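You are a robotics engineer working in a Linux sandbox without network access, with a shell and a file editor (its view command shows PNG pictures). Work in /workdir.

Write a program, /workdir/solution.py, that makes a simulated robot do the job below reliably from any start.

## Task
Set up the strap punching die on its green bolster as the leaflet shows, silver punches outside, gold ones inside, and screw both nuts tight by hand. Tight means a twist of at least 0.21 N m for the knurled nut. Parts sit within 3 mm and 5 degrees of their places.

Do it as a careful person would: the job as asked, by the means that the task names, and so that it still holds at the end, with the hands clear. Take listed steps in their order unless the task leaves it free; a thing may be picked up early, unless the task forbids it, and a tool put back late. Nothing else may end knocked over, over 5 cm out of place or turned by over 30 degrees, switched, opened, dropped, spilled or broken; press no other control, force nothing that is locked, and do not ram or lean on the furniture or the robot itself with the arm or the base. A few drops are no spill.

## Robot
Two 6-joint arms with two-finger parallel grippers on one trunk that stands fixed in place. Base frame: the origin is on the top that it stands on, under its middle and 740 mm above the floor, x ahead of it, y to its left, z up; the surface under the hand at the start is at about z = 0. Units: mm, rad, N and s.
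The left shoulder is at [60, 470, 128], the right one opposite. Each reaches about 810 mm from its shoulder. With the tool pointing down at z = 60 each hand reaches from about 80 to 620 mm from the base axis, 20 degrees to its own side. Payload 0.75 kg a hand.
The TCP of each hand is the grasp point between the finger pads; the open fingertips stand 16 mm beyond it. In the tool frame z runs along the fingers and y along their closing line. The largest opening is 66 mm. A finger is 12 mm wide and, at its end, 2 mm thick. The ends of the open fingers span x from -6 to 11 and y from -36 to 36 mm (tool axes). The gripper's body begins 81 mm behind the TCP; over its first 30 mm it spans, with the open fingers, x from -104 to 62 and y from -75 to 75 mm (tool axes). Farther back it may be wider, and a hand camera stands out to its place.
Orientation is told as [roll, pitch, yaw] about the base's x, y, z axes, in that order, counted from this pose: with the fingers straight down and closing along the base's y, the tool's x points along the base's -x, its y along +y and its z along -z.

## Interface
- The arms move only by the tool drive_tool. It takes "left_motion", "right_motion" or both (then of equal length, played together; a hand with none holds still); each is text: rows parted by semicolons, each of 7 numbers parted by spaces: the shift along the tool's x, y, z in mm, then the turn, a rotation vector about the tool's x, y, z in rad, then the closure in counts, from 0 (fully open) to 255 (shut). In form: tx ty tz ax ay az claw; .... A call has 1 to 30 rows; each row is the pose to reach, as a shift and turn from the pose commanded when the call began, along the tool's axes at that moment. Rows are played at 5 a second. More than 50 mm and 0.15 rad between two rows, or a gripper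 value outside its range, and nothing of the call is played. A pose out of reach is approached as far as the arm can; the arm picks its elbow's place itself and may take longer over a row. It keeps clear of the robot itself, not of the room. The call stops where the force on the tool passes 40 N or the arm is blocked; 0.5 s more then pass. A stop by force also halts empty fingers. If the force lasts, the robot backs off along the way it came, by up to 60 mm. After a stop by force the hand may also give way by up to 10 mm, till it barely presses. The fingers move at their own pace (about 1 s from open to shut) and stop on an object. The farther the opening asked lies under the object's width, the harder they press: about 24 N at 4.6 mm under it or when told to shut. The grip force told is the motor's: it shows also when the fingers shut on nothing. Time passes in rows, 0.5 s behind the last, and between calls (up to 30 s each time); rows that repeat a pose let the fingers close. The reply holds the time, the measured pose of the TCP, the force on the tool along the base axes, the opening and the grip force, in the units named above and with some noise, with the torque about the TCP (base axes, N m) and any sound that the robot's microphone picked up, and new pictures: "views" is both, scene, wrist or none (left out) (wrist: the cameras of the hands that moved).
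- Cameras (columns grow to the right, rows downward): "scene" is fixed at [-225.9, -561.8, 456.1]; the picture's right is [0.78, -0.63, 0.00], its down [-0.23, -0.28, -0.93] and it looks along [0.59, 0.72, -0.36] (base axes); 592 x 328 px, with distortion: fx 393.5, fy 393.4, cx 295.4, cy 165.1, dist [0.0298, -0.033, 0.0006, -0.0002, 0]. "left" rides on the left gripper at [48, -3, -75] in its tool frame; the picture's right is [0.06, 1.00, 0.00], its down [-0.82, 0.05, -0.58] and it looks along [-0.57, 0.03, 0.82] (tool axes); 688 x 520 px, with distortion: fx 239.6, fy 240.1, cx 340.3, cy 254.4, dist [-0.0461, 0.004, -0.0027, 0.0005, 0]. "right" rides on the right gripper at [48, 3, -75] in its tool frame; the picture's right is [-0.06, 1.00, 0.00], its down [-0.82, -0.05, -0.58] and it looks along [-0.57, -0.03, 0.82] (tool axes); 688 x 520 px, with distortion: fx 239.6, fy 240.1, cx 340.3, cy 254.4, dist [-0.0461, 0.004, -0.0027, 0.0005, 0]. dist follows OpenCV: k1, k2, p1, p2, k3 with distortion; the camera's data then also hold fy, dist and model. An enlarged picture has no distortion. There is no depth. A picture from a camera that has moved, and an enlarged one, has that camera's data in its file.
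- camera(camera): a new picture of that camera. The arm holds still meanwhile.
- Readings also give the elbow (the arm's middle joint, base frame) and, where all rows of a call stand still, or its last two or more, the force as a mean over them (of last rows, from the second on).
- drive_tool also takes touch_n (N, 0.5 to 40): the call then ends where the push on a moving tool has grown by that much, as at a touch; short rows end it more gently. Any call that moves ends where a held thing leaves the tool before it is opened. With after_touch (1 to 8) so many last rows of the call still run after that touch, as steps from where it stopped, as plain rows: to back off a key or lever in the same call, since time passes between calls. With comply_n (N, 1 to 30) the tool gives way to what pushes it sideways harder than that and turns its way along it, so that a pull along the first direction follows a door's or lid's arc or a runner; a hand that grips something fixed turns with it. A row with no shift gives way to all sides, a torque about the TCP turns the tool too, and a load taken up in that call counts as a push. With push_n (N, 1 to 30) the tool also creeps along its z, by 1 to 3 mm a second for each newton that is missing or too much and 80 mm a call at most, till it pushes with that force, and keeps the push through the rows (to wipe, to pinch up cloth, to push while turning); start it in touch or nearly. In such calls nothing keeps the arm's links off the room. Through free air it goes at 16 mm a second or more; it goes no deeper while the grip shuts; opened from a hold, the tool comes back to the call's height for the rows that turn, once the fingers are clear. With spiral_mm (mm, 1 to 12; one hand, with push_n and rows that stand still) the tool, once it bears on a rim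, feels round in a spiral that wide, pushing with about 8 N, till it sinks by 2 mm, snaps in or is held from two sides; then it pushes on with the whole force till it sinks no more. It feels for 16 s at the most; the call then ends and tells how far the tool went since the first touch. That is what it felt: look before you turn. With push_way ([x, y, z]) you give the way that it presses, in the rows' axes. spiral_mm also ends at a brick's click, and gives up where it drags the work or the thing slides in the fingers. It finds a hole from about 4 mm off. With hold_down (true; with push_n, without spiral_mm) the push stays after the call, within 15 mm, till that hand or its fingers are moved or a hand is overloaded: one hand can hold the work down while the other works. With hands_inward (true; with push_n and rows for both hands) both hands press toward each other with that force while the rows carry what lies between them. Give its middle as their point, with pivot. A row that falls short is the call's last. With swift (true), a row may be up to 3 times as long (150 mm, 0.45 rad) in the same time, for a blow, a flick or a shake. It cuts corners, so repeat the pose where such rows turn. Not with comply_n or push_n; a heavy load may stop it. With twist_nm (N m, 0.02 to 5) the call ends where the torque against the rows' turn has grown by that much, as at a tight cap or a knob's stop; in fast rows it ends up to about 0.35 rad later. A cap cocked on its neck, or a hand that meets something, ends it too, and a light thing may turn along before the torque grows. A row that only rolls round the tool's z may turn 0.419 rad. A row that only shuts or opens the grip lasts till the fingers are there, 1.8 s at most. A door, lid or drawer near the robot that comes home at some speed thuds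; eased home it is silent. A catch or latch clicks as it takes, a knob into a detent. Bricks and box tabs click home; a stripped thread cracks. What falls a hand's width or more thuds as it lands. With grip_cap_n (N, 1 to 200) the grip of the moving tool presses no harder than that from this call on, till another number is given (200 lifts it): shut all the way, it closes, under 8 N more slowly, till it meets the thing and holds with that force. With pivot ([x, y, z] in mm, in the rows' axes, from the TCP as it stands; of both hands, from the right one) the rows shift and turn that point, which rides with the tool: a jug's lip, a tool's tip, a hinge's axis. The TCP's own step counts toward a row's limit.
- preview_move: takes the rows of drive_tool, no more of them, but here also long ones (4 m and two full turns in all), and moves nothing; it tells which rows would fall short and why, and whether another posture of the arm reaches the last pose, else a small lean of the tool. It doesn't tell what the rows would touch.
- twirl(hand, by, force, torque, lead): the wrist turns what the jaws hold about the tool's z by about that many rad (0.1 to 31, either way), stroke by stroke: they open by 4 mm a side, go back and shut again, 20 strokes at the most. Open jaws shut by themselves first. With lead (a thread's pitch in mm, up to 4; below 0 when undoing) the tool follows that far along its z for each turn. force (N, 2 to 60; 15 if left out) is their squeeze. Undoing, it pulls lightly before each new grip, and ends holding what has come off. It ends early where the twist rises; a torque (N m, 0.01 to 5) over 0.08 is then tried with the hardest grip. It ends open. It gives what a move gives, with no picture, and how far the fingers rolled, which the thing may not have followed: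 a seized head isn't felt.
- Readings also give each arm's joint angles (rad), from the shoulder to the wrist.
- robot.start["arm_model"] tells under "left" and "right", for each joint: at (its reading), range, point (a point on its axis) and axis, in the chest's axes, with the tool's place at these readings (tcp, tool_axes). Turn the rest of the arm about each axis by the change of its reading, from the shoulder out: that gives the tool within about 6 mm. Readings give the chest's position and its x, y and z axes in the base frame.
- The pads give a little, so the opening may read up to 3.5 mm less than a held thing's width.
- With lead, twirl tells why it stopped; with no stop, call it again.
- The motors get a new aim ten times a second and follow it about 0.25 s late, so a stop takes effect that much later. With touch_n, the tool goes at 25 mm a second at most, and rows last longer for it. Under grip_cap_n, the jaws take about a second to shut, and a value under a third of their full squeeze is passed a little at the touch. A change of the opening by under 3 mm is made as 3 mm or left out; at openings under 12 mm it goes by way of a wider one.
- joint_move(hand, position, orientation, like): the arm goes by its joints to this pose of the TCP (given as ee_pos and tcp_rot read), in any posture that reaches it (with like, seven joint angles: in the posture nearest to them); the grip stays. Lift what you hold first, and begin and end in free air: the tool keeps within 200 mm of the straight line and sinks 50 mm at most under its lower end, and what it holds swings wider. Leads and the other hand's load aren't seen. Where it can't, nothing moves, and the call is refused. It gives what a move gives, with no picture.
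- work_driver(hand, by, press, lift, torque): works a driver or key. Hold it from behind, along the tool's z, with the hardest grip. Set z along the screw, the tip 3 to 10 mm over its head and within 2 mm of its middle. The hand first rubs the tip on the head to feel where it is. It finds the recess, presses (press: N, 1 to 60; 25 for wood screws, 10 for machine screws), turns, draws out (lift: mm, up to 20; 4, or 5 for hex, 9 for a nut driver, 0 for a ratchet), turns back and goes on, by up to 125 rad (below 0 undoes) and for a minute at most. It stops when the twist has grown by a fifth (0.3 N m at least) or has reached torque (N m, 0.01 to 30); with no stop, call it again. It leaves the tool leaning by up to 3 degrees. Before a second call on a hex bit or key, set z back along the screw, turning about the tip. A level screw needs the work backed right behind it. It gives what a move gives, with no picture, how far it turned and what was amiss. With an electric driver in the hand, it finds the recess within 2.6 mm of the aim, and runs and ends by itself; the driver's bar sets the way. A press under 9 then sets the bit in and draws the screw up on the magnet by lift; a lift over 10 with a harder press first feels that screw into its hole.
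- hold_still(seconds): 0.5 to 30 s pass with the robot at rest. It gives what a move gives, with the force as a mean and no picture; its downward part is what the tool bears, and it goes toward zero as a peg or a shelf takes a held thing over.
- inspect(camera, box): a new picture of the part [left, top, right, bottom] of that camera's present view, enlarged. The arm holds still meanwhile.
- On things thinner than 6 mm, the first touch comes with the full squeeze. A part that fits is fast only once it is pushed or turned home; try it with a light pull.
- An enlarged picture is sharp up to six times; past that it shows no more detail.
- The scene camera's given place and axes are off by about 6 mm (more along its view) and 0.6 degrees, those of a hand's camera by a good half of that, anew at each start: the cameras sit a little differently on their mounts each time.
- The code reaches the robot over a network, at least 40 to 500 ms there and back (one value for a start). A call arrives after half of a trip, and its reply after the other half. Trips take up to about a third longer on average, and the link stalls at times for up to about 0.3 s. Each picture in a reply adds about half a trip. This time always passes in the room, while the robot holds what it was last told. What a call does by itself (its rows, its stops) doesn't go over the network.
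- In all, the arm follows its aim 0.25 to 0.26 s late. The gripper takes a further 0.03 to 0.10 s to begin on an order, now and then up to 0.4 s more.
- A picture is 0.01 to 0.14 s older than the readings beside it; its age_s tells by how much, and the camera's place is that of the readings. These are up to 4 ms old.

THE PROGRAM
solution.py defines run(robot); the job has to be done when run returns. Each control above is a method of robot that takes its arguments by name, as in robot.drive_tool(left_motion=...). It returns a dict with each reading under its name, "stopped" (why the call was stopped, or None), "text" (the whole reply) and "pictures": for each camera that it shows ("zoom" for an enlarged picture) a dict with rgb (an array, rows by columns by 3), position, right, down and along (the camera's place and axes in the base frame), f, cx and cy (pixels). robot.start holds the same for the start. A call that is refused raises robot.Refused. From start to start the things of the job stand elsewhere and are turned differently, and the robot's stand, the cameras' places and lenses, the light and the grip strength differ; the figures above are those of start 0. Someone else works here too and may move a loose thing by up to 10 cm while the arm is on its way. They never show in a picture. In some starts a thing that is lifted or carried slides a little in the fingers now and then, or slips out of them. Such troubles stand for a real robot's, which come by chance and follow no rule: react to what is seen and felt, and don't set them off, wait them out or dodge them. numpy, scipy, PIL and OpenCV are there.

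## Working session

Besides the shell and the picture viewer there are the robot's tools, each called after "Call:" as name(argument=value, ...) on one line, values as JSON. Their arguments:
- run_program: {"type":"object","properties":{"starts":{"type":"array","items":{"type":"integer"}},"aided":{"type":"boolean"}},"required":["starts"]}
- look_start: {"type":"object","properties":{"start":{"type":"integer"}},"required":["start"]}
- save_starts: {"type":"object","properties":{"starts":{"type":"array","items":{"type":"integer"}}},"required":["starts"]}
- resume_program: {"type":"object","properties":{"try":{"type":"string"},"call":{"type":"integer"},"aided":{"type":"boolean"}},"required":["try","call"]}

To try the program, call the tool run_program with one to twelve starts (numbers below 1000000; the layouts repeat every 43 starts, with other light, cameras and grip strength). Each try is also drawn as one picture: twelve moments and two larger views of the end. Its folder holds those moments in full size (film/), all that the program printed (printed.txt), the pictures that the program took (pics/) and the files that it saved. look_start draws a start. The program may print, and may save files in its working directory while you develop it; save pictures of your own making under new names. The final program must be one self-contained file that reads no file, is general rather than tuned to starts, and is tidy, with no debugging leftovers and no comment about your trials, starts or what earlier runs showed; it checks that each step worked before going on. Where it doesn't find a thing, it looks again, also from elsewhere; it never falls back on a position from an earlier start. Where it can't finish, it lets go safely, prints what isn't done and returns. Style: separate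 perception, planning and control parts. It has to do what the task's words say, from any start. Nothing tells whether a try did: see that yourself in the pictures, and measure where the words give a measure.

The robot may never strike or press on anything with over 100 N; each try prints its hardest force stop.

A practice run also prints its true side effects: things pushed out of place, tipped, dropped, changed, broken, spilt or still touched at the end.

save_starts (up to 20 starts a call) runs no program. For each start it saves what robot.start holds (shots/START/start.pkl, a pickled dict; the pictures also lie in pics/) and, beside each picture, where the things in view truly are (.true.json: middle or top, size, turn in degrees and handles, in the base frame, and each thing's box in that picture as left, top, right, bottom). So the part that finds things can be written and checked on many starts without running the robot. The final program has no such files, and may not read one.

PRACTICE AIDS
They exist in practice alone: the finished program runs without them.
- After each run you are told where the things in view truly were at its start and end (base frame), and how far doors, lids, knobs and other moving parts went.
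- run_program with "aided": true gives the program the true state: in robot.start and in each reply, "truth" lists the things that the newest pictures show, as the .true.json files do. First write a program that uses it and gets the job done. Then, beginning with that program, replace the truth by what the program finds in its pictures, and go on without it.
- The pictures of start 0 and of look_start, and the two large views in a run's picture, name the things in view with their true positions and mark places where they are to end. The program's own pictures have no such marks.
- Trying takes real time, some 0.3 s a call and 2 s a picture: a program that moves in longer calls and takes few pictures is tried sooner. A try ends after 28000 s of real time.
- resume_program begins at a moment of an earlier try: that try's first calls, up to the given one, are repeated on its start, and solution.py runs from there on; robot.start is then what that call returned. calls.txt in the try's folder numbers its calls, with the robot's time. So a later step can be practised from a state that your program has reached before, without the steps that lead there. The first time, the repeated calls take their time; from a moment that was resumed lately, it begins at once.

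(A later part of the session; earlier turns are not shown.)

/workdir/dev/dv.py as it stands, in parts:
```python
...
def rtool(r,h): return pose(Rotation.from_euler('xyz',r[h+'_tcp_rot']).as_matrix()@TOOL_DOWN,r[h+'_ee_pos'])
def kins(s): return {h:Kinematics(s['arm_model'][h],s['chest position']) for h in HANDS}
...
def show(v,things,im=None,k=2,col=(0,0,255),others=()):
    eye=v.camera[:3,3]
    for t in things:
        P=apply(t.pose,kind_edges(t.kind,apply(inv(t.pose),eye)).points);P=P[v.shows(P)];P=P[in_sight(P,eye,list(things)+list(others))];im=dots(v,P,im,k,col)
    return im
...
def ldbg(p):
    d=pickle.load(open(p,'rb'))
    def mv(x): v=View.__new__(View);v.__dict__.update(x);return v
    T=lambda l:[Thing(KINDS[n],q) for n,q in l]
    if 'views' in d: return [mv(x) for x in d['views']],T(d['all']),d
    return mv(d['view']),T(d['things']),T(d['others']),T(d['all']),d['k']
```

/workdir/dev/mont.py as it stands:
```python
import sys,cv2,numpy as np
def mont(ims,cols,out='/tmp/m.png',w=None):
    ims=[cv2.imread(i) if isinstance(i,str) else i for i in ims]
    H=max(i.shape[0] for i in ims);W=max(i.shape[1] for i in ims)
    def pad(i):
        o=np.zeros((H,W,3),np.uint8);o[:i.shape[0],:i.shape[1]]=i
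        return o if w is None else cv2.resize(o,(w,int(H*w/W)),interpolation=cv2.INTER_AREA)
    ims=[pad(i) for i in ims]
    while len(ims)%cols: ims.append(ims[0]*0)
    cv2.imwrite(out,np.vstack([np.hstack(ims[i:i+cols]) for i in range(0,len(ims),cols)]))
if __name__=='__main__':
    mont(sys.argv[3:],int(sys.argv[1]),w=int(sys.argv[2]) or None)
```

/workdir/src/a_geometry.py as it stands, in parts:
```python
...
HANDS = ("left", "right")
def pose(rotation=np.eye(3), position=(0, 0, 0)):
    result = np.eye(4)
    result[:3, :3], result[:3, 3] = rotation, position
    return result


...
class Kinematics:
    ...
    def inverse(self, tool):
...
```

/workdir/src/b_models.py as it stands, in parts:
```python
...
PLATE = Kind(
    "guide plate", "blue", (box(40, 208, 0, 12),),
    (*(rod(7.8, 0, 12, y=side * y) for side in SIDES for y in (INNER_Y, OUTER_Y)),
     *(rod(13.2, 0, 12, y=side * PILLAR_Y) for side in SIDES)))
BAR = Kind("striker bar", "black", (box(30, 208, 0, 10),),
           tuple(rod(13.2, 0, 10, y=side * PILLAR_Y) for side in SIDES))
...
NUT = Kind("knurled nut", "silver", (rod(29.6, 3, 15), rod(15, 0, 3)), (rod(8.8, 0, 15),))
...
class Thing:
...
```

```bash
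cd /workdir; cat src/f_planning.py; cat dev/sh.py dev/dv.py dev/ed.py
```

```text
# ======================================================================================
# Planning
# ======================================================================================

MAX_REACH = 598.0
FULL_OPENING = 66.0
LEANS = np.radians([0, 12, -12, 24, -24, 36, -36, 46, -46])
SPINS = np.radians(np.arange(-180, 180, 15))


def face_points(x_range, y_range, z, spacing):
    xs, ys = (np.linspace(*span, int(abs(span[1] - span[0]) / spacing) + 2) for span in (x_range, y_range))
    return np.stack(np.meshgrid(xs, ys, [z]), -1).reshape(-1, 3)


@functools.lru_cache(maxsize=None)
def surface_points(prism, spacing):
    """Points on a prism's two ends and its flank."""
    plan = face_points((prism.x - prism.half_x, prism.x + prism.half_x),
                       (prism.y - prism.half_y, prism.y + prism.half_y), 0, spacing)
    ends = plan[prism.plan_distance(plan) < 0.3]
    heights = np.linspace(prism.bottom, prism.top, int((prism.top - prism.bottom) / spacing) + 2)
    return np.vstack([ends + EZ * prism.bottom, ends + EZ * prism.top, *(prism.outline(z)[0] for z in heights)])


def thing_points(thing, spacing):
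    return apply(thing.pose, np.vstack([surface_points(solid, spacing) for solid in thing.kind.solids]))


@functools.lru_cache(maxsize=None)
def gripper_points(opening):
    """Points on the gripper's hull in the tool's frame."""
    levels, back, front, thickness = (-70, -44, -20, 4, 16), (-29, -29, -17, -6, -1.5), (29, 29, 17, 12, 9), (30, 30, 19, 8, 2)
    points = []
    for z in (16, 12, 8, 4, -1, -7, -13, -20, -28, -36, -44, -56):
        x_range = np.interp(z, levels, back), np.interp(z, levels, front)
        for side in SIDES:
            y_range = side * opening / 2, side * (opening / 2 + np.interp(z, levels, thickness))
            points.append(face_points(x_range, y_range, z, 5 if z > -20 else 8))
    for x_range, y_range, z in (((-32, 24), (-75, 75), -70), ((38, 64), (-14, 14), -70), ((20, 64), (-25, 25), -88),
                                ((-115, -30), (-26, 26), -96), ((-45, 45), (-45, 45), -130),
                                ((-45, 45), (-45, 45), -200)):
        points.append(face_points(x_range, y_range, z, 8))
    return np.vstack(points)


class HeightMap:
    """How high things stand over the table, also widened by several margins."""

    CELL, ORIGIN, SHAPE = 2.0, np.array([-160.0, -700.0]), (470, 700)
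    MARGINS = (0, 2, 5, 10, 18)

    def __init__(self, background, things):
        self.heights = background.copy()
        for thing in things:
            points = thing_points(thing, 1.4)
            np.maximum.at(self.heights, self.cells(points), points[:, 2])
        self.widened = [self.widen(self.heights, margin) for margin in self.MARGINS]

    @classmethod
    def widen(cls, values, margin):
        size = 2 * int(np.ceil(margin / cls.CELL)) + 1
        return cv2.dilate(values, cv2.getStructuringElement(cv2.MORPH_ELLIPSE, (size, size)))

    @classmethod
    def grid(cls):
        end = cls.ORIGIN + cls.CELL * np.array(cls.SHAPE)
        return table_grid((cls.ORIGIN[0], end[0]), (cls.ORIGIN[1], end[1]), 0, cls.CELL)

    @classmethod
    def cells(cls, points):
        index = np.rint((points[..., :2] - cls.ORIGIN) / cls.CELL).astype(int)
        return np.clip(index[..., 0], 0, cls.SHAPE[0] - 1), np.clip(index[..., 1], 0, cls.SHAPE[1] - 1)

    def clearance(self, points):
        """The widest margin that the points keep, or -1 where they touch something."""
        cells, kept = self.cells(points), -1
        for margin, heights in zip(self.MARGINS, self.widened):
            if np.any(points[:, 2] < heights[cells]):
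                break
            kept = margin
        return kept

    def top_under(self, thing):
        return float(self.heights[self.cells(thing_points(thing, 4.0))].max())

    def gripper_clearance(self, tool, opening):
        hull = gripper_points(round(opening))
        points = apply(tool, hull)
        points[:, 2] -= np.interp(hull[:, 2], (-60, 0), (6, 0))
        return self.clearance(points)


def fixture_heights(views, shoulders):
    """Heights of the robot itself and of the leaflets, which rise like roofs from their front edges."""
    grid = HeightMap.grid()
    paper = ((colour_plan(views, "white", grid)[0] > 0.45) & (grid[..., 0] > 420)).astype(np.uint8)
    paper = cv2.morphologyEx(paper, cv2.MORPH_CLOSE, np.ones((25, 25)))
    paper = cv2.dilate(cv2.morphologyEx(paper, cv2.MORPH_OPEN, np.ones((25, 85))), np.ones((3, 15)))
    behind_edge = np.cumsum(np.cumsum(paper, 0) > 0, 0) * HeightMap.CELL
    heights = np.minimum(2.4 * behind_edge, 280)
    for centre, radius, height in (*((shoulder[:2], 100, 25) for shoulder in shoulders),
                                   *((shoulder[:2], 75, 200) for shoulder in shoulders), ((0, 0), 48, 600)):
        heights[norm(grid[..., :2] - centre, axis=-1) < radius] = height
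    return heights.astype(np.float32)


def clutter_heights(views, things):
    """A cautious height for whatever is neither bare table nor one of the things."""
    grid = HeightMap.grid()
    table, seen = colour_plan(views, "table", grid)
    taken = (table < 0.45) | (seen == 0)
    for thing in things:
        body = thing.kind.body
        taken &= body.plan_distance(apply(inv(thing.pose), grid)) > 9 + 0.45 * body.top
    return 40 * cv2.morphologyEx(taken.astype(np.float32), cv2.MORPH_OPEN, np.ones((7, 7)))


@dataclass
class Station:
    """A pose of a thing where a hand takes or leaves it, and how far straight up from there it has to come."""
    pose: np.ndarray
    rise: float
    drop: float = 0.0


@dataclass
class Stance:
    """How a hand stands to a thing at a station; the hold is the thing's pose in the tool's frame."""
    hand: str
    tool: np.ndarray
    hold: np.ndarray
    opening: float
    cost: float


@dataclass
class Leg:
    """One carry or drag of a thing by one hand."""
    cost: float = np.inf
    take: Stance = None
    leave: Stance = None
    end: Station = None
    dragged: bool = False


def grip_width(kind):
    return 2 * kind.body.half_x


def hold_on(kind, lean=0.0, along=0.0, tips=None):
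    """The hold that has the pads on a thing's body, the fingertips a little above the body's lower end."""
    rotation = tool_rotation(np.pi / 2, lean)
    pad = PADS * (0, 1, 1) if kind is NUT else PADS
    lowest = min((rotation @ (corner - pad))[2] for corner in (FINGER_NEAR, FINGER_FAR))
    tips = kind.body.bottom + (tips or {PAD: 4.5, SPRING: 20.0, BAR: 2.5, NUT: 2.0}.get(kind, 3.0))
    return inv(pose(rotation, np.array([0, along, tips - lowest]) - rotation @ pad))


def carrying_holds(kind, leans=LEANS):
    """Holds by a thing's middle, each with its cost."""
    return [(7 * lean ** 2 + 2 * abs(lean) + 0.5 * (lean < 0), hold_on(kind, lean)) for lean in leans]


def dragging_holds(kind):
    """Holds anywhere along a long thing, also by its upper edge alone."""
    return [(abs(along) / 50 + tips / 4, hold_on(kind, 0, along, tips)) for along in (0, 30, -30, 55, -55, 85, -85)
            for tips in (3, kind.body.top - 4.5) if abs(along) < kind.body.half_y - 8]


class Planner:
    """Chooses hands, grasps and paths."""

    CLEARANCE_COST = {18: 0.0, 10: 0.4, 5: 1.5, 2: 5.0, 0: 14.0}
    RELAY_COST = 4.0

    def __init__(self, kinematics):
        self.kinematics = kinematics

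    def strain(self, hand, tool):
        """0 for an easy pose, more toward the arm's limits, infinite beyond them."""
        arm = self.kinematics[hand]
        wrist = arm.wrist(tool)
        if not 190 < norm(wrist) < MAX_REACH or norm(wrist[:2]) < 110:
            return np.inf
        waist, rise, _, forearm, pitch, roll = arm.inverse(tool)
        if (abs(waist) > 2.4 or rise < 0.22 or abs(forearm) > 1.5 or not 0.4 < pitch < arm.pitch_limit - 0.1
                or abs(roll) > arm.roll_limit - 0.2):
            return np.inf
        return 1.5 * ramp(norm(wrist), 565, MAX_REACH) + 0.15 * abs(roll) + 2 * ramp(abs(roll), 2.4, 3.0)

    def stance(self, hand, kind, station, hold, heights, taking, spins=None):
        """The best spin and opening for a hand with a given hold at a station, or None.

        As a last resort, a finger's sloping back may brush along a neighbour on its way down.
        """
        best = None
        for spin in spins or (SPINS if kind.is_round else (0, np.pi)):
            tool = station.pose @ flat(0, 0, spin) @ inv(hold)
            low = shifted(tool, EZ * station.drop)
            cost = max(self.strain(hand, low), self.strain(hand, shifted(tool, EZ * station.rise)))
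            for slack, penalty in ((20, 0.0), (13, 0.6), (8, 2.5), (1, 18.0)) if taking else ((11, 0.0), (7, 1.5)):
                if cost + penalty >= (best.cost if best else np.inf):
                    break
                opening = grip_width(kind) + max(slack, 7)
                clearance = heights.gripper_clearance(low, grip_width(kind) + slack)
                if clearance >= 0:
                    total = cost + penalty + self.CLEARANCE_COST[clearance]
                    if best is None or total < best.cost:
                        best = Stance(hand, tool, hold, opening, total)
        return best

    def transfer(self, kind, source, target, heights, holds, spins=None):
        """The cheapest way for one hand to bring a thing from one station to another."""
        best = Leg()
        for (cost, hold), hand in itertools.product(holds, HANDS):
            leave = cost < best.cost and self.stance(hand, kind, target, hold, heights, False, spins)
            take = leave and cost + leave.cost < best.cost and self.stance(hand, kind, source, hold, heights, True, spins)
            if take and cost + take.cost + leave.cost < best.cost:
                best = Leg(cost + take.cost + leave.cost, take, leave, target)
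        return best

    def free_spots(self, kind, heights, count=5):
        """Roomy places on the table between the arms."""
        room = cv2.distanceTransform((heights.heights < 1).astype(np.uint8), cv2.DIST_L2, 5) * HeightMap.CELL
        plan = surface_points(kind.body, 10.0)
        spots = []
        for x, y, yaw in itertools.product(range(110, 480, 15), range(-135, 136, 15),
                                           [0] if kind.is_round else np.radians([0, 45, 90, 135])):
            frame = flat(x, y, yaw)
            space = room[HeightMap.cells(apply(frame, plan))].min()
            farthest = max(norm(arm.shoulder[:2] - (x, y)) for arm in self.kinematics.values())
            if space > 8:
                spots.append((min(space, 45) - 0.6 * max(farthest - 520, 0) - 0.3 * max(170 - x, 0), frame))
        chosen = []
        for _, frame in sorted(spots, key=lambda spot: -spot[0]):
            if len(chosen) < count and all(norm(frame[:3, 3] - other[:3, 3]) > 35 for other in chosen):
                chosen.append(frame)
        return [Station(frame, 35) for frame in chosen]

    @staticmethod
    def drag_spots(kind, source, heights):
        """Places near a thing that it can slide to in a straight line."""
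        points = surface_points(kind.body, 10.0) + EZ
        for x, y in ((20, 0), (-20, 0), (38, 0), (-38, 0), (0, 45), (0, -45), (20, 45), (-20, 45), (20, -45), (-20, -45)):
            way = [source.pose @ flat(x * share, y * share) for share in (0.25, 0.5, 0.75, 1)]
            if all(heights.clearance(apply(frame, points)) >= 2 for frame in way):
                yield Station(way[-1], 35)

    def route(self, kind, source, target, heights, stops):
        """The next leg toward a target: straight there, to one of the stops, or a drag out of a tight corner."""
        last_holds = carrying_holds(kind, LEANS[:1] if kind is NUT else LEANS)
        best = self.transfer(kind, source, target, heights, last_holds)
        detours = [(stop, carrying_holds(kind), None) for stop in stops]
        if not kind.is_round:
            detours += [(stop, dragging_holds(kind), [spin]) for stop in self.drag_spots(kind, source, heights)
                        for spin in (0, np.pi)]
        for stop, holds, spins in detours:
            if best.cost > self.RELAY_COST + 2:
                onward = self.RELAY_COST + self.transfer(kind, stop, target, heights, last_holds).cost
                leg = self.transfer(kind, source, stop, heights, holds, spins) if onward < best.cost else Leg()
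                if leg.cost + onward < best.cost:
                    best = Leg(leg.cost + onward, leg.take, leg.leave, stop, spins is not None)
        return best

    def bolster_viewpoints(self, hand, bolster):
        """Poses from which a hand's camera sees the bolster from close by and from several sides."""
        arm, tools = self.kinematics[hand], []
        toward = unit((bolster[:3, 3] - arm.shoulder) * (1, 1, 0))
        bearing = np.arctan2(toward[1], toward[0])
        for swing, lean, along in ((0, 0.3, 0), (1.6, 0, -50), (-1.6, 0, 40), (0.7, 0.1, 60), (-0.8, 0.2, -40)):
            for back, extra in itertools.product(range(0, 300, 20), (0, 0.2, 0.4)):
                rotation = tool_rotation(bearing + swing * (1 - extra * 2), lean + extra)
                sight = rotation @ unit(np.array([-0.18, 0, 1]))
                middle = apply(bolster, (0, along, BOLSTER_TOP)) - toward * back * 0.5
                tool = pose(rotation, middle - sight * 235 / -sight[2] - rotation @ (48, 0, -75))
                tool[2, 3] = max(tool[2, 3], 175)
                if np.isfinite(self.strain(hand, tool)) and tool[0, 3] < 420:
                    tools.append(tool)
                    break
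        return tools
# usage: sh.py rundir cols width crop(x0,y0,x1,y1|-) n1 n2 ...
exec(open('/workdir/dev/dv.py').read())
d,cols,w,crop=sys.argv[1:5];ims=[]
for n in sys.argv[5:]:
    v,ts,o,al,k=ldbg(glob.glob('runs/%s/dbg_%03d_*.pkl'%(d,int(n)))[0])
    im=show(v,ts,col=(255,0,255),others=[x for x in o if not any(x.kind is t.kind and norm(x.position-t.position)<12 for t in ts)])
    if crop!='-': a=[2*int(x) for x in crop.split(',')];im=im[a[1]:a[3],a[0]:a[2]]
    im=np.ascontiguousarray(im);cv2.putText(im,n,(5,25),0,.9,(0,255,255),2);ims.append(im)
mont(ims,int(cols),w=int(w) or None)
import sys,glob,pickle,time
sys.path.insert(0,'/workdir/dev')
for _f in sorted(glob.glob('/workdir/src/*.py')): exec(compile(open(_f).read(),_f,'exec'))
from mont import mont
np.set_printoptions(precision=2,suppress=True,linewidth=190)
def rtool(r,h): return pose(Rotation.from_euler('xyz',r[h+'_tcp_rot']).as_matrix()@TOOL_DOWN,r[h+'_ee_pos'])
def kins(s): return {h:Kinematics(s['arm_model'][h],s['chest position']) for h in HANDS}
def mkview(r,h,K,pic=None): T=rtool(r,h);return View(pic or r['pictures'][h],h,K[h].inverse(T),T,r[h+'_grip_width'])
def logviews(path):
    log=pickle.load(open(path,'rb'));K=kins(log[0][2]);last=dict(log[0][2]);vs=[];tr={}
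    for n,k,r in log:
        last.update(r)
        for t in r.get('truth',[]):
            if not any(norm(np.array(t['centre'])-o['centre'])<5 for o in tr.setdefault(t['name'],[])): tr[t['name']].append(t)
        for c,p in r.get('pictures',{}).items():
            h=k.get('camera') if c=='zoom' else c
            if h in HANDS: vs.append(mkview(last,h,K,p))
    return vs,K,tr
def dots(v,P,im=None,k=2,col=(0,0,255),r=1.0):
    if im is None: im=cv2.resize(v.rgb[...,::-1],None,fx=k,fy=k,interpolation=cv2.INTER_CUBIC)
    for u in v.project(P):
        if abs(u).max()<3000: cv2.circle(im,tuple(int(a) for a in ((u+.5)*k-.5)*16),int(r*14),col,-1,cv2.LINE_AA,4)
    return im
def show(v,things,im=None,k=2,col=(0,0,255),others=()):
    eye=v.camera[:3,3]
    for t in things:
        P=apply(t.pose,kind_edges(t.kind,apply(inv(t.pose),eye)).points);P=P[v.shows(P)];P=P[in_sight(P,eye,list(things)+list(others))];im=dots(v,P,im,k,col)
    return im
def loadcal(d):
    vs,K,tr=logviews(d+'/log.pkl');c=pickle.load(open(d+'/cal.pkl','rb'));C=Calibration(K);C.values=c['values'];[setattr(v,'tint',c['tints'][v.hand]) for v in vs];return [C.correct(v) for v in vs],C,c['tints'],tr
PAL=dict(table=(120,120,120),white=(255,255,255),black=(90,0,90),green=(0,200,0),blue=(255,0,0),red=(0,0,255),wood=(0,80,150),gold=(0,255,255))
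def classim(c):
    im=np.zeros(c.hue.shape+(3,))
    for k,col in PAL.items(): m=c.maps[k][...,None];im=im*(1-m)+m*col
    return im.astype(np.uint8)
KINDS={k.name:k for k in(BOLSTER,STAND,PAD,PLATE,BAR,BUSH,SPRING,NUT,PEG,GOLD_PUNCH,SILVER_PUNCH)}
def ldbg(p):
    d=pickle.load(open(p,'rb'))
    def mv(x): v=View.__new__(View);v.__dict__.update(x);return v
    T=lambda l:[Thing(KINDS[n],q) for n,q in l]
    if 'views' in d: return [mv(x) for x in d['views']],T(d['all']),d
    return mv(d['view']),T(d['things']),T(d['others']),T(d['all']),d['k']
def sub(p,a,b):
    p='/workdir/'+p;s=open(p).read();assert s.count(a)==1,(p,a,s.count(a));open(p,'w').write(s.replace(a,b))
def between(p,a,b,new):
    p='/workdir/'+p;s=open(p).read();i=s.index(a);j=s.index(b,i) if b else len(s);open(p,'w').write(s[:i]+new+s[j:])
```

```bash
cd /workdir; sed -n '66,112p' runs/013_start2/trace.txt | cut -c1-170; ls runs/013_start2 | head -20
```

```text
66 c558 t1206 check support=0.99 off=[-0.95  0.97 -0.54 -0.92  0.83 -0.16]
67 c558 t1206 plan kind=knurled nut y=88.00 cost=6.29 to=[170.  15.   0.] drag=False how=('right', -12)
68 c563 t1225 pick support=1.00 moved=[ 0.45 -0.57  0.  ]
69 c568 t1238 pick support=1.00 moved=[-0.17  0.05  0.  ]
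70 c569 t1241 down miss=[-0.19 -1.34  0.54]
71 c570 t1241 pick support=0.95 moved=[0.   0.16 0.  ]
72 c571 t1243 grip opening=29.00 miss=[-0.63 -1.39 -0.43]
73 c573 t1245 hand support=1.00 sought=52 hold=None change=[-0.32 -0.3   0.8   0.05 -0.81  0.03]
74 c577 t1256 hand support=0.98 sought=51 hold=None change=[-0.38  0.04  0.38  0.1  -0.05  0.01]
75 c580 t1263 plan kind=knurled nut y=88.00 cost=0.42 to=[315.65 129.22 100.  ] drag=False how=('left', 0)
76 c585 t1278 pick support=0.20 moved=[1.35 2.57 0.  ]
77 c585 t1278 setback what=the knurled nut is not where it was
78 c614 t1326 found kind=punch stand scores=[(1.0, 297, -179), (0.36, 320, -585), (0.34, 558, -586)]
79 c614 t1326 slot gold=0.0 worth=[0.36 0.38 1.38] at=[ 266.78 -219.35   30.  ]
80 c614 t1326 slot gold=0.0 worth=[0.38 0.31 1.31] at=[ 273.16 -175.82   30.  ]
81 c614 t1326 slot gold=0.0 worth=[0.41 0.39 1.39] at=[ 279.53 -132.28   30.  ]
82 c614 t1326 slot gold=0.0 worth=[0.32 0.35 1.35] at=[ 316.25 -226.6    30.  ]
83 c614 t1326 slot gold=0.0 worth=[0.29 0.32 1.32] at=[ 322.63 -183.06   30.  ]
84 c614 t1326 slot gold=0.0 worth=[0.3 0.3 1.3] at=[ 329.01 -139.53   30.  ]
85 c614 t1326 found kind=guide plate scores=[]
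86 c614 t1326 found kind=cutting pad scores=[]
87 c614 t1326 found kind=striker bar scores=[]
88 c614 t1326 found kind=die spring scores=[]
89 c614 t1326 found kind=spacer bush scores=[]
90 c614 t1326 found kind=knurled nut scores=[(0.68, 215, 32), (0.24, 14, -614), (0.22, 54, 362)]
91 c614 t1326 survey 
92 c614 t1326 plan kind=knurled nut y=88.00 cost=0.60 to=[315.65 129.22 100.  ] drag=False how=('left', 0)
93 c618 t1346 pick support=0.66 moved=[ 0.47 -1.18  0.  ]
94 c621 t1352 pick support=0.55 moved=[ 0.04 -0.31  0.  ]
95 c622 t1354 down miss=[ 0.35 -1.17  1.34]
96 c623 t1354 pick support=0.60 moved=[0.63 0.19 0.  ]
97 c624 t1356 grip opening=28.10 miss=[ 0.05 -0.97  0.34]
98 c626 t1358 hand support=0.70 sought=60 hold=None change=[ 1.02  0.12 -2.33 -0.17  5.81 -0.  ]
99 c631 t1374 hand support=0.62 sought=60 hold=None change=[-0.26 -0.06  0.59  0.04  0.2   0.  ]
100 c631 t1374 seat support=0.88 off=[ 0.03 -0.05 -0.38]
101 c631 t1374 line error=0.53 miss=[ 0.52  0.06 -0.02 -0.14  0.27  0.04] dq=[-0.81  1.8   4.06  1.18 -3.95 -0.36]
102 c633 t1377 hand support=0.62 sought=63 hold=None change=[-2.03  0.31  5.21  0.6  10.14 -0.1 ]
103 c633 t1377 seat support=0.95 off=[ 0.25 -0.07 -0.05]
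104 c633 t1377 dip depth=5.26 force=[-5.0, 5.9, 9.1]
105 c635 t1384 stroke stopped=None roll=2.79 at=[313.46 125.1  132.1 ] twist=0.06
106 c638 t1391 seat support=0.99 off=[ 0.02 -0.17  0.2 ]
107 c638 t1391 nut support=0.23 at=[-0.28  0.25  8.6 ]
108 c638 t1391 setback what=the knurled nut has not stayed on its stud
109 c667 t1438 found kind=punch stand scores=[(1.0, 297, -179), (0.36, 320, -585), (0.33, 569, -594)]
110 c667 t1438 slot gold=0.0 worth=[0.35 0.34 1.34] at=[ 266.73 -219.14   30.  ]
111 c667 t1438 slot gold=0.0 worth=[0.48 0.51 1.51] at=[ 273.09 -175.61   30.  ]
112 c667 t1438 slot gold=0.0 worth=[0.43 0.43 1.43] at=[ 279.46 -132.07   30.  ]
calls.txt
dbg_002_pick.pkl
dbg_003_pick.pkl
dbg_005_pick.pkl
dbg_007_hand.pkl
dbg_008_hand.pkl
dbg_009_seat.pkl
dbg_011_hand.pkl
dbg_012_seat.pkl
dbg_014_hand.pkl
dbg_015_seat.pkl
dbg_017_hand.pkl
dbg_018_seat.pkl
dbg_021_seat.pkl
dbg_022_nut.pkl
dbg_025_seat.pkl
dbg_026_nut.pkl
dbg_029_seat.pkl
dbg_030_nut.pkl
dbg_033_seat.pkl
```

```bash
cd /workdir; ls runs/013_start2/dbg_0[7-9]* runs/013_start2/dbg_1*
```

```text
runs/013_start2/dbg_071_pick.pkl
runs/013_start2/dbg_073_hand.pkl
runs/013_start2/dbg_074_hand.pkl
runs/013_start2/dbg_076_pick.pkl
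runs/013_start2/dbg_091_survey.pkl
runs/013_start2/dbg_093_pick.pkl
runs/013_start2/dbg_094_pick.pkl
runs/013_start2/dbg_096_pick.pkl
runs/013_start2/dbg_098_hand.pkl
runs/013_start2/dbg_099_hand.pkl
runs/013_start2/dbg_100_seat.pkl
runs/013_start2/dbg_102_hand.pkl
runs/013_start2/dbg_103_seat.pkl
runs/013_start2/dbg_106_seat.pkl
runs/013_start2/dbg_107_nut.pkl
runs/013_start2/dbg_122_survey.pkl
```

```bash
cd /workdir; python3 dev/sh.py 013_start2 3 500 200,130,490,400 71 74 76 93 94 96 98 102 107
```

```text
(no output)
```

View /tmp/m.png

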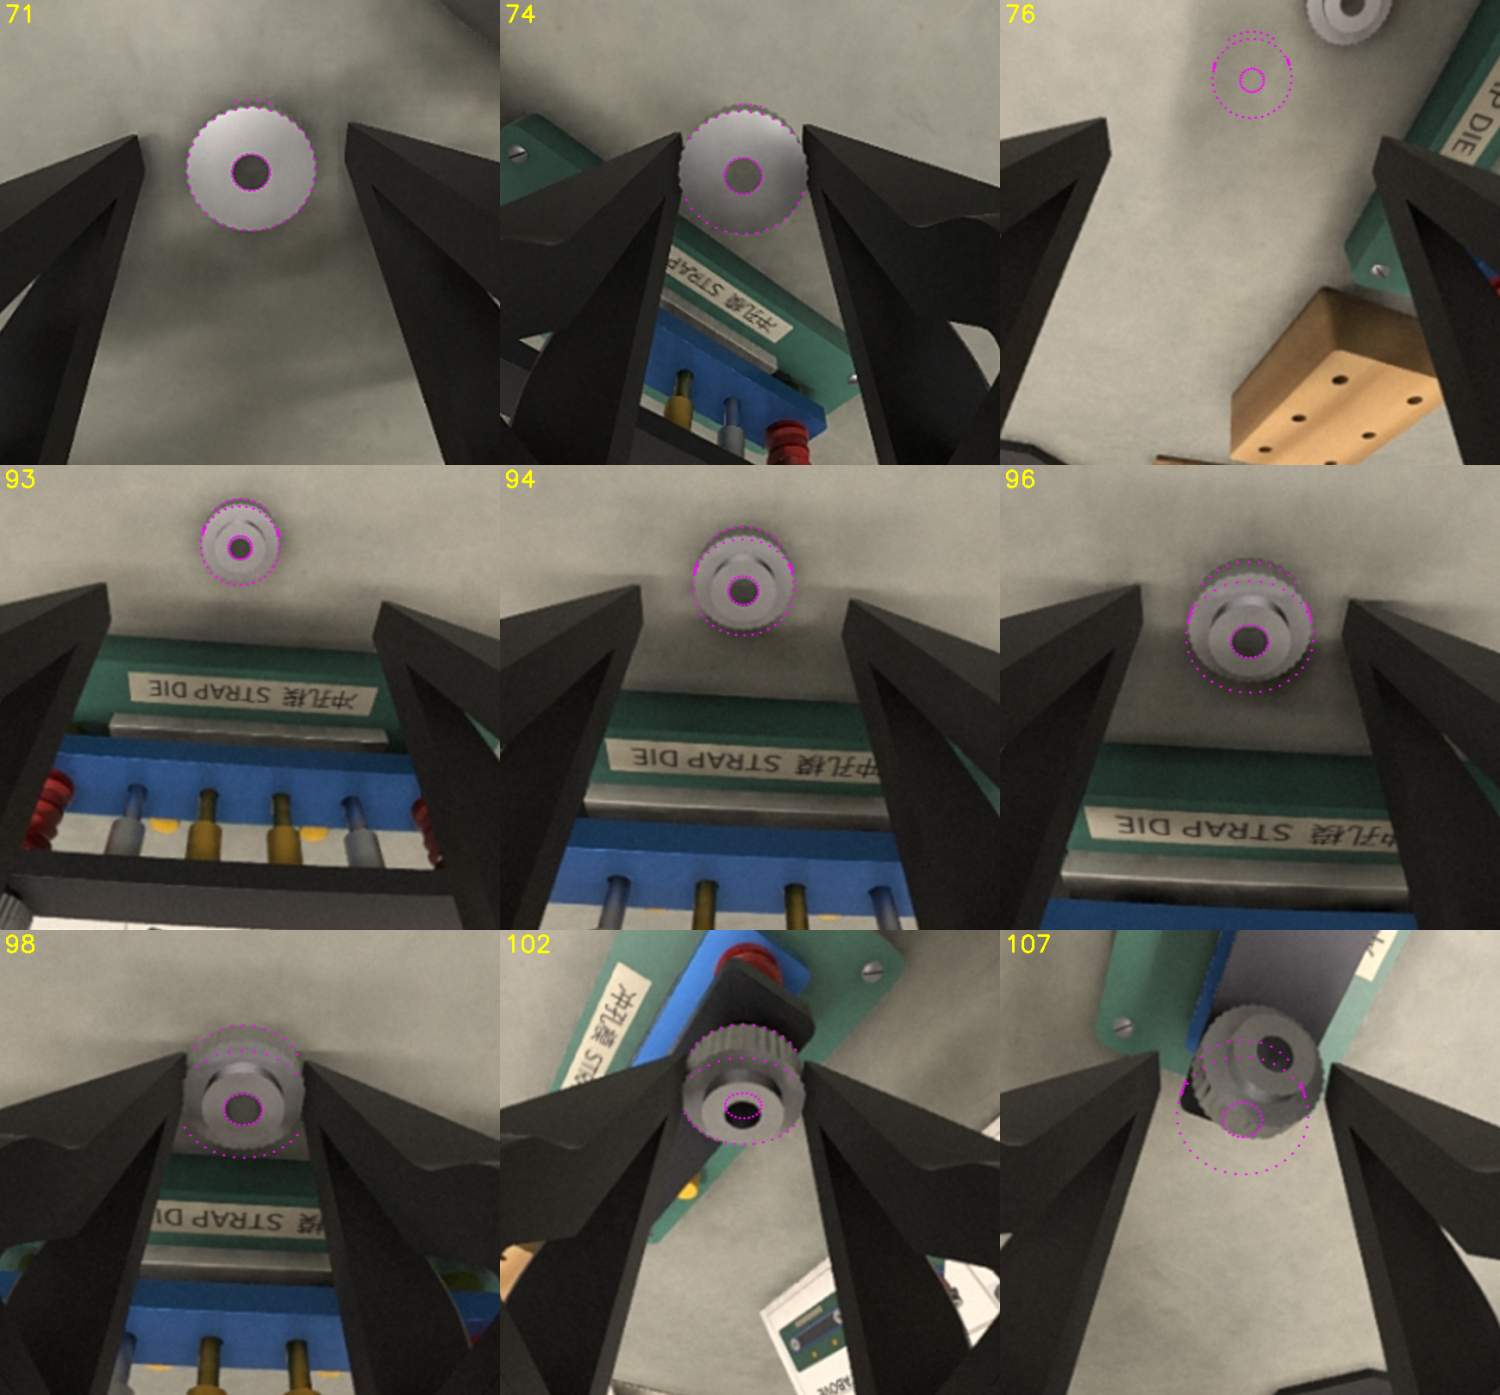

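```bash
cd /workdir; awk '/^== 57[5-9]|^== 58[0-2]/{p=1} /^== 583/{p=0} p' runs/013_start2/replies.txt | grep -v "joint angles\|elbow\|chest\|^left_" | cut -c1-260; ls runs/013_start2 | grep -v dbg_; sed -n '575,582p' runs/013_start2/calls.txt | cut -c1-300
```

```text
== 575 drive_tool {'right_motion': '..', 'views': 'none'}
clock: 1252.6
right_ee_pos: [117.4, -82.0, 333.1]
right_tcp_rot: [-0.087, 0.107, 0.703]
right_force: [-1.8, -11.1, -9.1]
right_wrist_torque: [0.16, 0.03, 0.04]
right_grip_width: 29.0
right_finger_force: 28.9
right hand out of reach, approached as far as the arm can: row 7 (row 7: joint 5 at its end (1 is at the shoulder); short by 4.0 mm and 0.052 rad)
right joints allow a turn about the tool's z of: [2.269, -3.665]
== 576 drive_tool {'right_motion': '..', 'views': 'none'}
clock: 1255.6
right_ee_pos: [194.3, -7.5, 117.5]
right_tcp_rot: [-0.092, 0.114, 0.745]
right_force: [-0.6, -2.5, 3.0]
right_wrist_torque: [-0.24, 0.12, 0.01]
right_grip_width: 29.0
right_finger_force: 28.9
right joints allow a turn about the tool's z of: [2.443, -3.491]
== 577 camera {'camera': 'right'}
taken
== 578 drive_tool {'right_motion': '..', 'views': 'none'}
clock: 1258.1
right_ee_pos: [193.6, -8.1, 90.8]
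right_tcp_rot: [-0.092, 0.126, 0.746]
right_force: [0.1, 1.6, 3.3]
right_wrist_torque: [-0.3, -0.02, -0.02]
right_grip_width: 29.0
right_finger_force: 28.9
right joints allow a turn about the tool's z of: [2.443, -3.491]
== 579 drive_tool {'right_motion': '..', 'views': 'none'}
clock: 1259.8
right_ee_pos: [193.3, -8.3, 90.3]
right_tcp_rot: [-0.092, 0.128, 0.746]
right_force: [0.8, 3.4, 3.8]
right_mean force: [0.6, 3.69, 3.89]
right_wrist_torque: [-0.27, -0.02, -0.04]
right_grip_width: 40.9
right_finger_force: 0.0
right joints allow a turn about the tool's z of: [2.443, -3.491]
== 580 drive_tool {'right_motion': '..', 'views': 'none'}
clock: 1263.2
right_ee_pos: [187.7, -45.9, 207.8]
right_tcp_rot: [-0.045, 0.019, 0.185]
right_force: [2.3, 8.8, -0.3]
right_wrist_torque: [-0.22, 0.14, 0.02]
right_grip_width: 40.9
right_finger_force: 0.1
right joints allow a turn about the tool's z of: [1.92, -4.014]
== 581 drive_tool {'right_motion': '..', 'views': 'none'}
clock: 1268.1
right_ee_pos: [141.5, -367.8, 353.5]
right_tcp_rot: [0.036, -0.028, -0.286]
right_force: [3.0, 3.2, 5.1]
right_wrist_torque: [0.2, -0.2, -0.04]
right_grip_width: 65.8
right_finger_force: 0.1
right joints allow a turn about the tool's z of: [1.745, -4.189]
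== 582 drive_tool {'right_motion': '..', 'views': 'none'}
clock: 1270.0
right_ee_pos: [64.5, -439.9, 323.0]
right_tcp_rot: [0.042, -0.031, -0.457]
right_force: [-0.5, 2.6, 3.4]
right_wrist_torque: [0.24, 0.08, 0.05]
right_grip_width: 65.8
right_finger_force: 0.1
right hand out of reach, approached as far as the arm can: row 5 (row 5: joint 5 at its end (1 is at the shoulder); short by 20.0 mm and 0.035 rad)
right joints allow a turn about the tool's z of: [0.873, -5.236]
calls.txt
film
film.png
pics
printed.txt
replies.txt
solution.py
state_469.pkl
state_558.pkl
state_580.pkl
state_614.pkl
trace.txt
575 1252.6 s drive_tool
576 1255.6 s drive_tool
577 1255.9 s camera
578 1258.1 s drive_tool
579 1259.8 s drive_tool
580 1263.2 s drive_tool
581 1268.1 s drive_tool
582 1270.0 s drive_tool
```

```bash
cd /workdir; awk '/^== 572/{p=1} /^== 577/{p=0} p' runs/013_start2/replies.txt | grep -v "elbow\|chest\|^left_\|torque\|finger_f\|grip_w" | cut -c1-260; echo; grep -c "out of reach" runs/0*/replies.txt; grep -h "out of reach" runs/0*/replies.txt | cut -c1-220 | sort | uniq -c | sort -rn | head -30
```

```text
== 572 drive_tool {'right_motion': '..', 'views': 'none'}
clock: 1245.0
right_ee_pos: [54.9, -98.5, 53.6]
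right_tcp_rot: [-0.014, 0.141, -0.225]
right_force: [0.5, 0.9, -7.5]
right_joint angles: [1.508, 0.188, 0.0, 1.944, 0.169, 1.005, 1.642]
right joints allow a turn about the tool's z of: [1.396, -4.712]
== 573 camera {'camera': 'right'}
taken
== 574 drive_tool {'right_motion': '..', 'views': 'none'}
clock: 1250.3
right_ee_pos: [75.9, -88.9, 331.7]
right_tcp_rot: [-0.021, 0.089, 0.023]
right_force: [-1.8, -12.5, -10.4]
right_joint angles: [1.484, 0.176, 0.0, 0.991, 0.096, 2.004, 1.497]
right joints allow a turn about the tool's z of: [1.571, -4.538]
== 575 drive_tool {'right_motion': '..', 'views': 'none'}
clock: 1252.6
right_ee_pos: [117.4, -82.0, 333.1]
right_tcp_rot: [-0.087, 0.107, 0.703]
right_force: [-1.8, -11.1, -9.1]
right_joint angles: [1.422, 0.33, 0.0, 0.761, 0.005, 2.189, 0.716]
right hand out of reach, approached as far as the arm can: row 7 (row 7: joint 5 at its end (1 is at the shoulder); short by 4.0 mm and 0.052 rad)
right joints allow a turn about the tool's z of: [2.269, -3.665]
== 576 drive_tool {'right_motion': '..', 'views': 'none'}
clock: 1255.6
right_ee_pos: [194.3, -7.5, 117.5]
right_tcp_rot: [-0.092, 0.114, 0.745]
right_force: [-0.6, -2.5, 3.0]
right_joint angles: [1.297, 0.571, 0.0, 1.11, -0.019, 1.606, 0.546]
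right joints allow a turn about the tool's z of: [2.443, -3.491]

runs/008_start2/replies.txt:0
runs/008_start7/replies.txt:0
runs/009_start2/replies.txt:0
runs/010_start2/replies.txt:1
runs/011_start2/replies.txt:0
runs/012_start2/replies.txt:0
runs/013_start2/replies.txt:3
      1 right hand out of reach, approached as far as the arm can: row 7 (row 7: joint 5 at its end (1 is at the shoulder); short by 4.0 mm and 0.052 rad)
      1 right hand out of reach, approached as far as the arm can: row 5 (row 5: joint 5 at its end (1 is at the shoulder); short by 20.0 mm and 0.035 rad)
      1 right hand out of reach, approached as far as the arm can: row 4 (row 4: joint 6 at its end (1 is at the shoulder); short by 11.0 mm and 0.017 rad)
      1 right hand out of reach, approached as far as the arm can: row 16 (row 16: joint 5 at its end (1 is at the shoulder); short by 4.0 mm and 0.0 rad)
```

```bash
cd /workdir; cat > /tmp/a.py <<'E'
exec(open('/workdir/dev/dv.py').read())
s=pickle.load(open('shots/0/start.pkl','rb'))
K=kins(s)
for h in HANDS:
    print(np.array(s['arm_model'][h]['range']).T); print(s[h+'_joint angles'],K[h].inverse(rtool(s,h)), K[h].upper,K[h].fore,K[h].hand)
E
python3 /tmp/a.py; sed -n '1,66p' runs/013_start2/trace.txt | grep -v "seat \|twist \|miss miss" | cut -c1-150
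```

```text
[[-3.05 -1.82  0.    0.03 -3.05 -1.83 -3.05]
 [ 3.05  1.22  0.    3.11  3.05  2.2   3.05]]
[0.894, 0.23, 0.0, 1.159, 0.0, 1.768, 0.888] [-0.89  1.14  0.96 -0.    1.77 -0.89] 305.86433267054855 300.00668325889006 199.72796499238657
[[-3.05 -1.82  0.    0.03 -3.05 -1.83 -3.05]
 [ 3.05  1.22  0.    3.11  3.05  2.2   3.05]]
[0.911, 0.326, 0.0, 1.018, 0.0, 1.812, 0.906] [0.91 1.05 0.82 0.   1.81 0.91] 305.8667193403035 299.9676149186775 199.81934340798938
1 c469 t0 plan kind=knurled nut y=-88.00 cost=0.55 to=[315.69 -46.78 100.  ] drag=False how=('right', 0)
2 c471 t1029 pick support=0.97 moved=[0.03 1.16 0.  ]
3 c476 t1042 pick support=0.93 moved=[0.41 0.35 0.  ]
4 c477 t1045 down miss=[-0.1   0.31 -0.5 ]
5 c478 t1045 pick support=0.83 moved=[-0.12  0.22  0.  ]
6 c479 t1047 grip opening=29.00 miss=[-0.79  0.08 -2.09]
7 c481 t1049 hand support=0.93 sought=60 hold=None change=[-0.46 -0.82 -0.37  0.16 -1.89  0.06]
8 c485 t1061 hand support=1.00 sought=61 hold=None change=[ 0.03  0.65  0.61 -0.15  0.22 -0.06]
10 c485 t1061 line error=1.10 miss=[-0.76 -0.79 -0.01 -0.02  0.23 -0.06] dq=[-0.3   3.62  1.54 -0.77 -0.95 -1.32]
11 c487 t1066 hand support=0.98 sought=59 hold=None change=[-0.01  0.09  0.16 -0.09  0.1  -0.01]
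13 c487 t1066 line error=0.95 miss=[-0.17  0.94 -0.01  0.03 -0.08 -0.16] dq=[-1.5  -1.88  1.41  2.93  1.53 -4.44]
14 c489 t1070 hand support=1.00 sought=61 hold=None change=[ 0.05 -0.28  0.24 -0.08  0.02  0.02]
16 c489 t1070 line error=0.48 miss=[-0.42  0.24 -0.01  0.    0.1   0.01] dq=[-1.21  0.62  2.22 -0.63 -0.67 -1.05]
17 c491 t1072 hand support=0.98 sought=59 hold=None change=[-0.03  0.47 -0.15 -0.05 -0.18 -0.04]
19 c491 t1072 dip depth=2.10 force=[-1.0, 0.2, 3.2]
20 c493 t1079 stroke stopped=None roll=2.79 at=[315.75 -45.11 129.27] twist=-0.01
22 c496 t1084 nut support=0.82 at=[-1.16  1.1   9.06]
24 c499 t1092 stroke stopped=None roll=2.79 at=[315.74 -45.81 128.16] twist=0.07
26 c502 t1097 nut support=0.86 at=[-0.79  1.09  8.37]
28 c505 t1105 stroke stopped=None roll=2.79 at=[315.95 -45.21 127.47] twist=0.05
30 c508 t1110 nut support=0.77 at=[-1.06  1.01  6.72]
32 c511 t1118 stroke stopped=None roll=2.79 at=[315.94 -46.19 126.59] twist=0.04
34 c514 t1123 nut support=0.80 at=[-1.01  1.02  5.59]
36 c517 t1131 stroke stopped=None roll=2.79 at=[315.94 -46.   125.35] twist=0.06
38 c520 t1136 nut support=0.77 at=[-0.62  1.29  5.22]
40 c523 t1144 stroke stopped=None roll=2.79 at=[315.84 -45.41 123.34] twist=0.03
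42 c526 t1149 nut support=0.80 at=[-0.83  1.26  4.08]
44 c529 t1157 stroke stopped=None roll=2.79 at=[316.06 -45.29 122.29] twist=0.05
46 c532 t1162 nut support=0.82 at=[-0.66  1.29  3.15]
48 c535 t1170 stroke stopped=stopped in row 13 (right hand): the torque grew by the amount asked; the commanded pose is now the measured one roll=1.54
50 c538 t1174 nut support=0.85 at=[-0.86  1.15  1.77]
66 c558 t1206 check support=0.99 off=[-0.95  0.97 -0.54 -0.92  0.83 -0.16]
```

```bash
cd /workdir; cat > /tmp/a.py <<'E'
exec(open('/workdir/dev/dv.py').read())
import json
for t in json.load(open(glob.glob('shots/0/pics/*scene.true.json')[0])) if False else []: pass
ims=[]
for a,b in((15,14),(21,22),(49,50),(65,66)):
    v,ts,o,al,k=ldbg(glob.glob('runs/013_start2/dbg_%03d_*.pkl'%a)[0]); v2,ts2,o2,al2,k2=ldbg(glob.glob('runs/013_start2/dbg_%03d_*.pkl'%b)[0])
    rel=inv(al[0].pose)
    parts=[Thing(t.kind,ts[0].pose@rel@t.pose) for t in al if t.kind in(BAR,PLATE)]
    im=show(v,ts+parts+ts2,col=(255,0,255),others=[x for x in al[1:] if x.kind not in (BAR,PLATE,NUT)]);ims.append(im[150:850,250:1150])
mont(ims,2,w=800)
E
python3 /tmp/a.py; ls shots/0 shots/0/pics; grep -h -A12 '"knurled nut' shots/0/pics/000_scene.true.json | head -30 | tr -d '\n ' | cut -c1-400
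```

```text
shots/0:
pics
start.pkl

shots/0/pics:
000_left.json
000_left.png
000_left.true.json
000_right.json
000_right.png
000_right.true.json
000_scene.json
000_scene.png
000_scene.true.json
{"time_s":0.0,"things":[{"name":"cuttingpad","centre":[279.0,254.0,6.0],"size":[130.0,40.0,12.0],"yaw":-6.0,"tilt":0,"foot_top_z":[0.0,12.0],"box":[223,185,273,206]},{"name":"guideplate","centre":[452.0,91.0,6.0],"size":[208.0,40.0,12.0],"yaw":-90.0,"tilt":0,"foot_top_z":[0.0,12.0],"box":[308,181,375,216]},{"name":"strikerbar","centre":[157.0,-14.0,5.0],"size":[208.0,30.0,10.0],"yaw":83.0,"tilt":0
```

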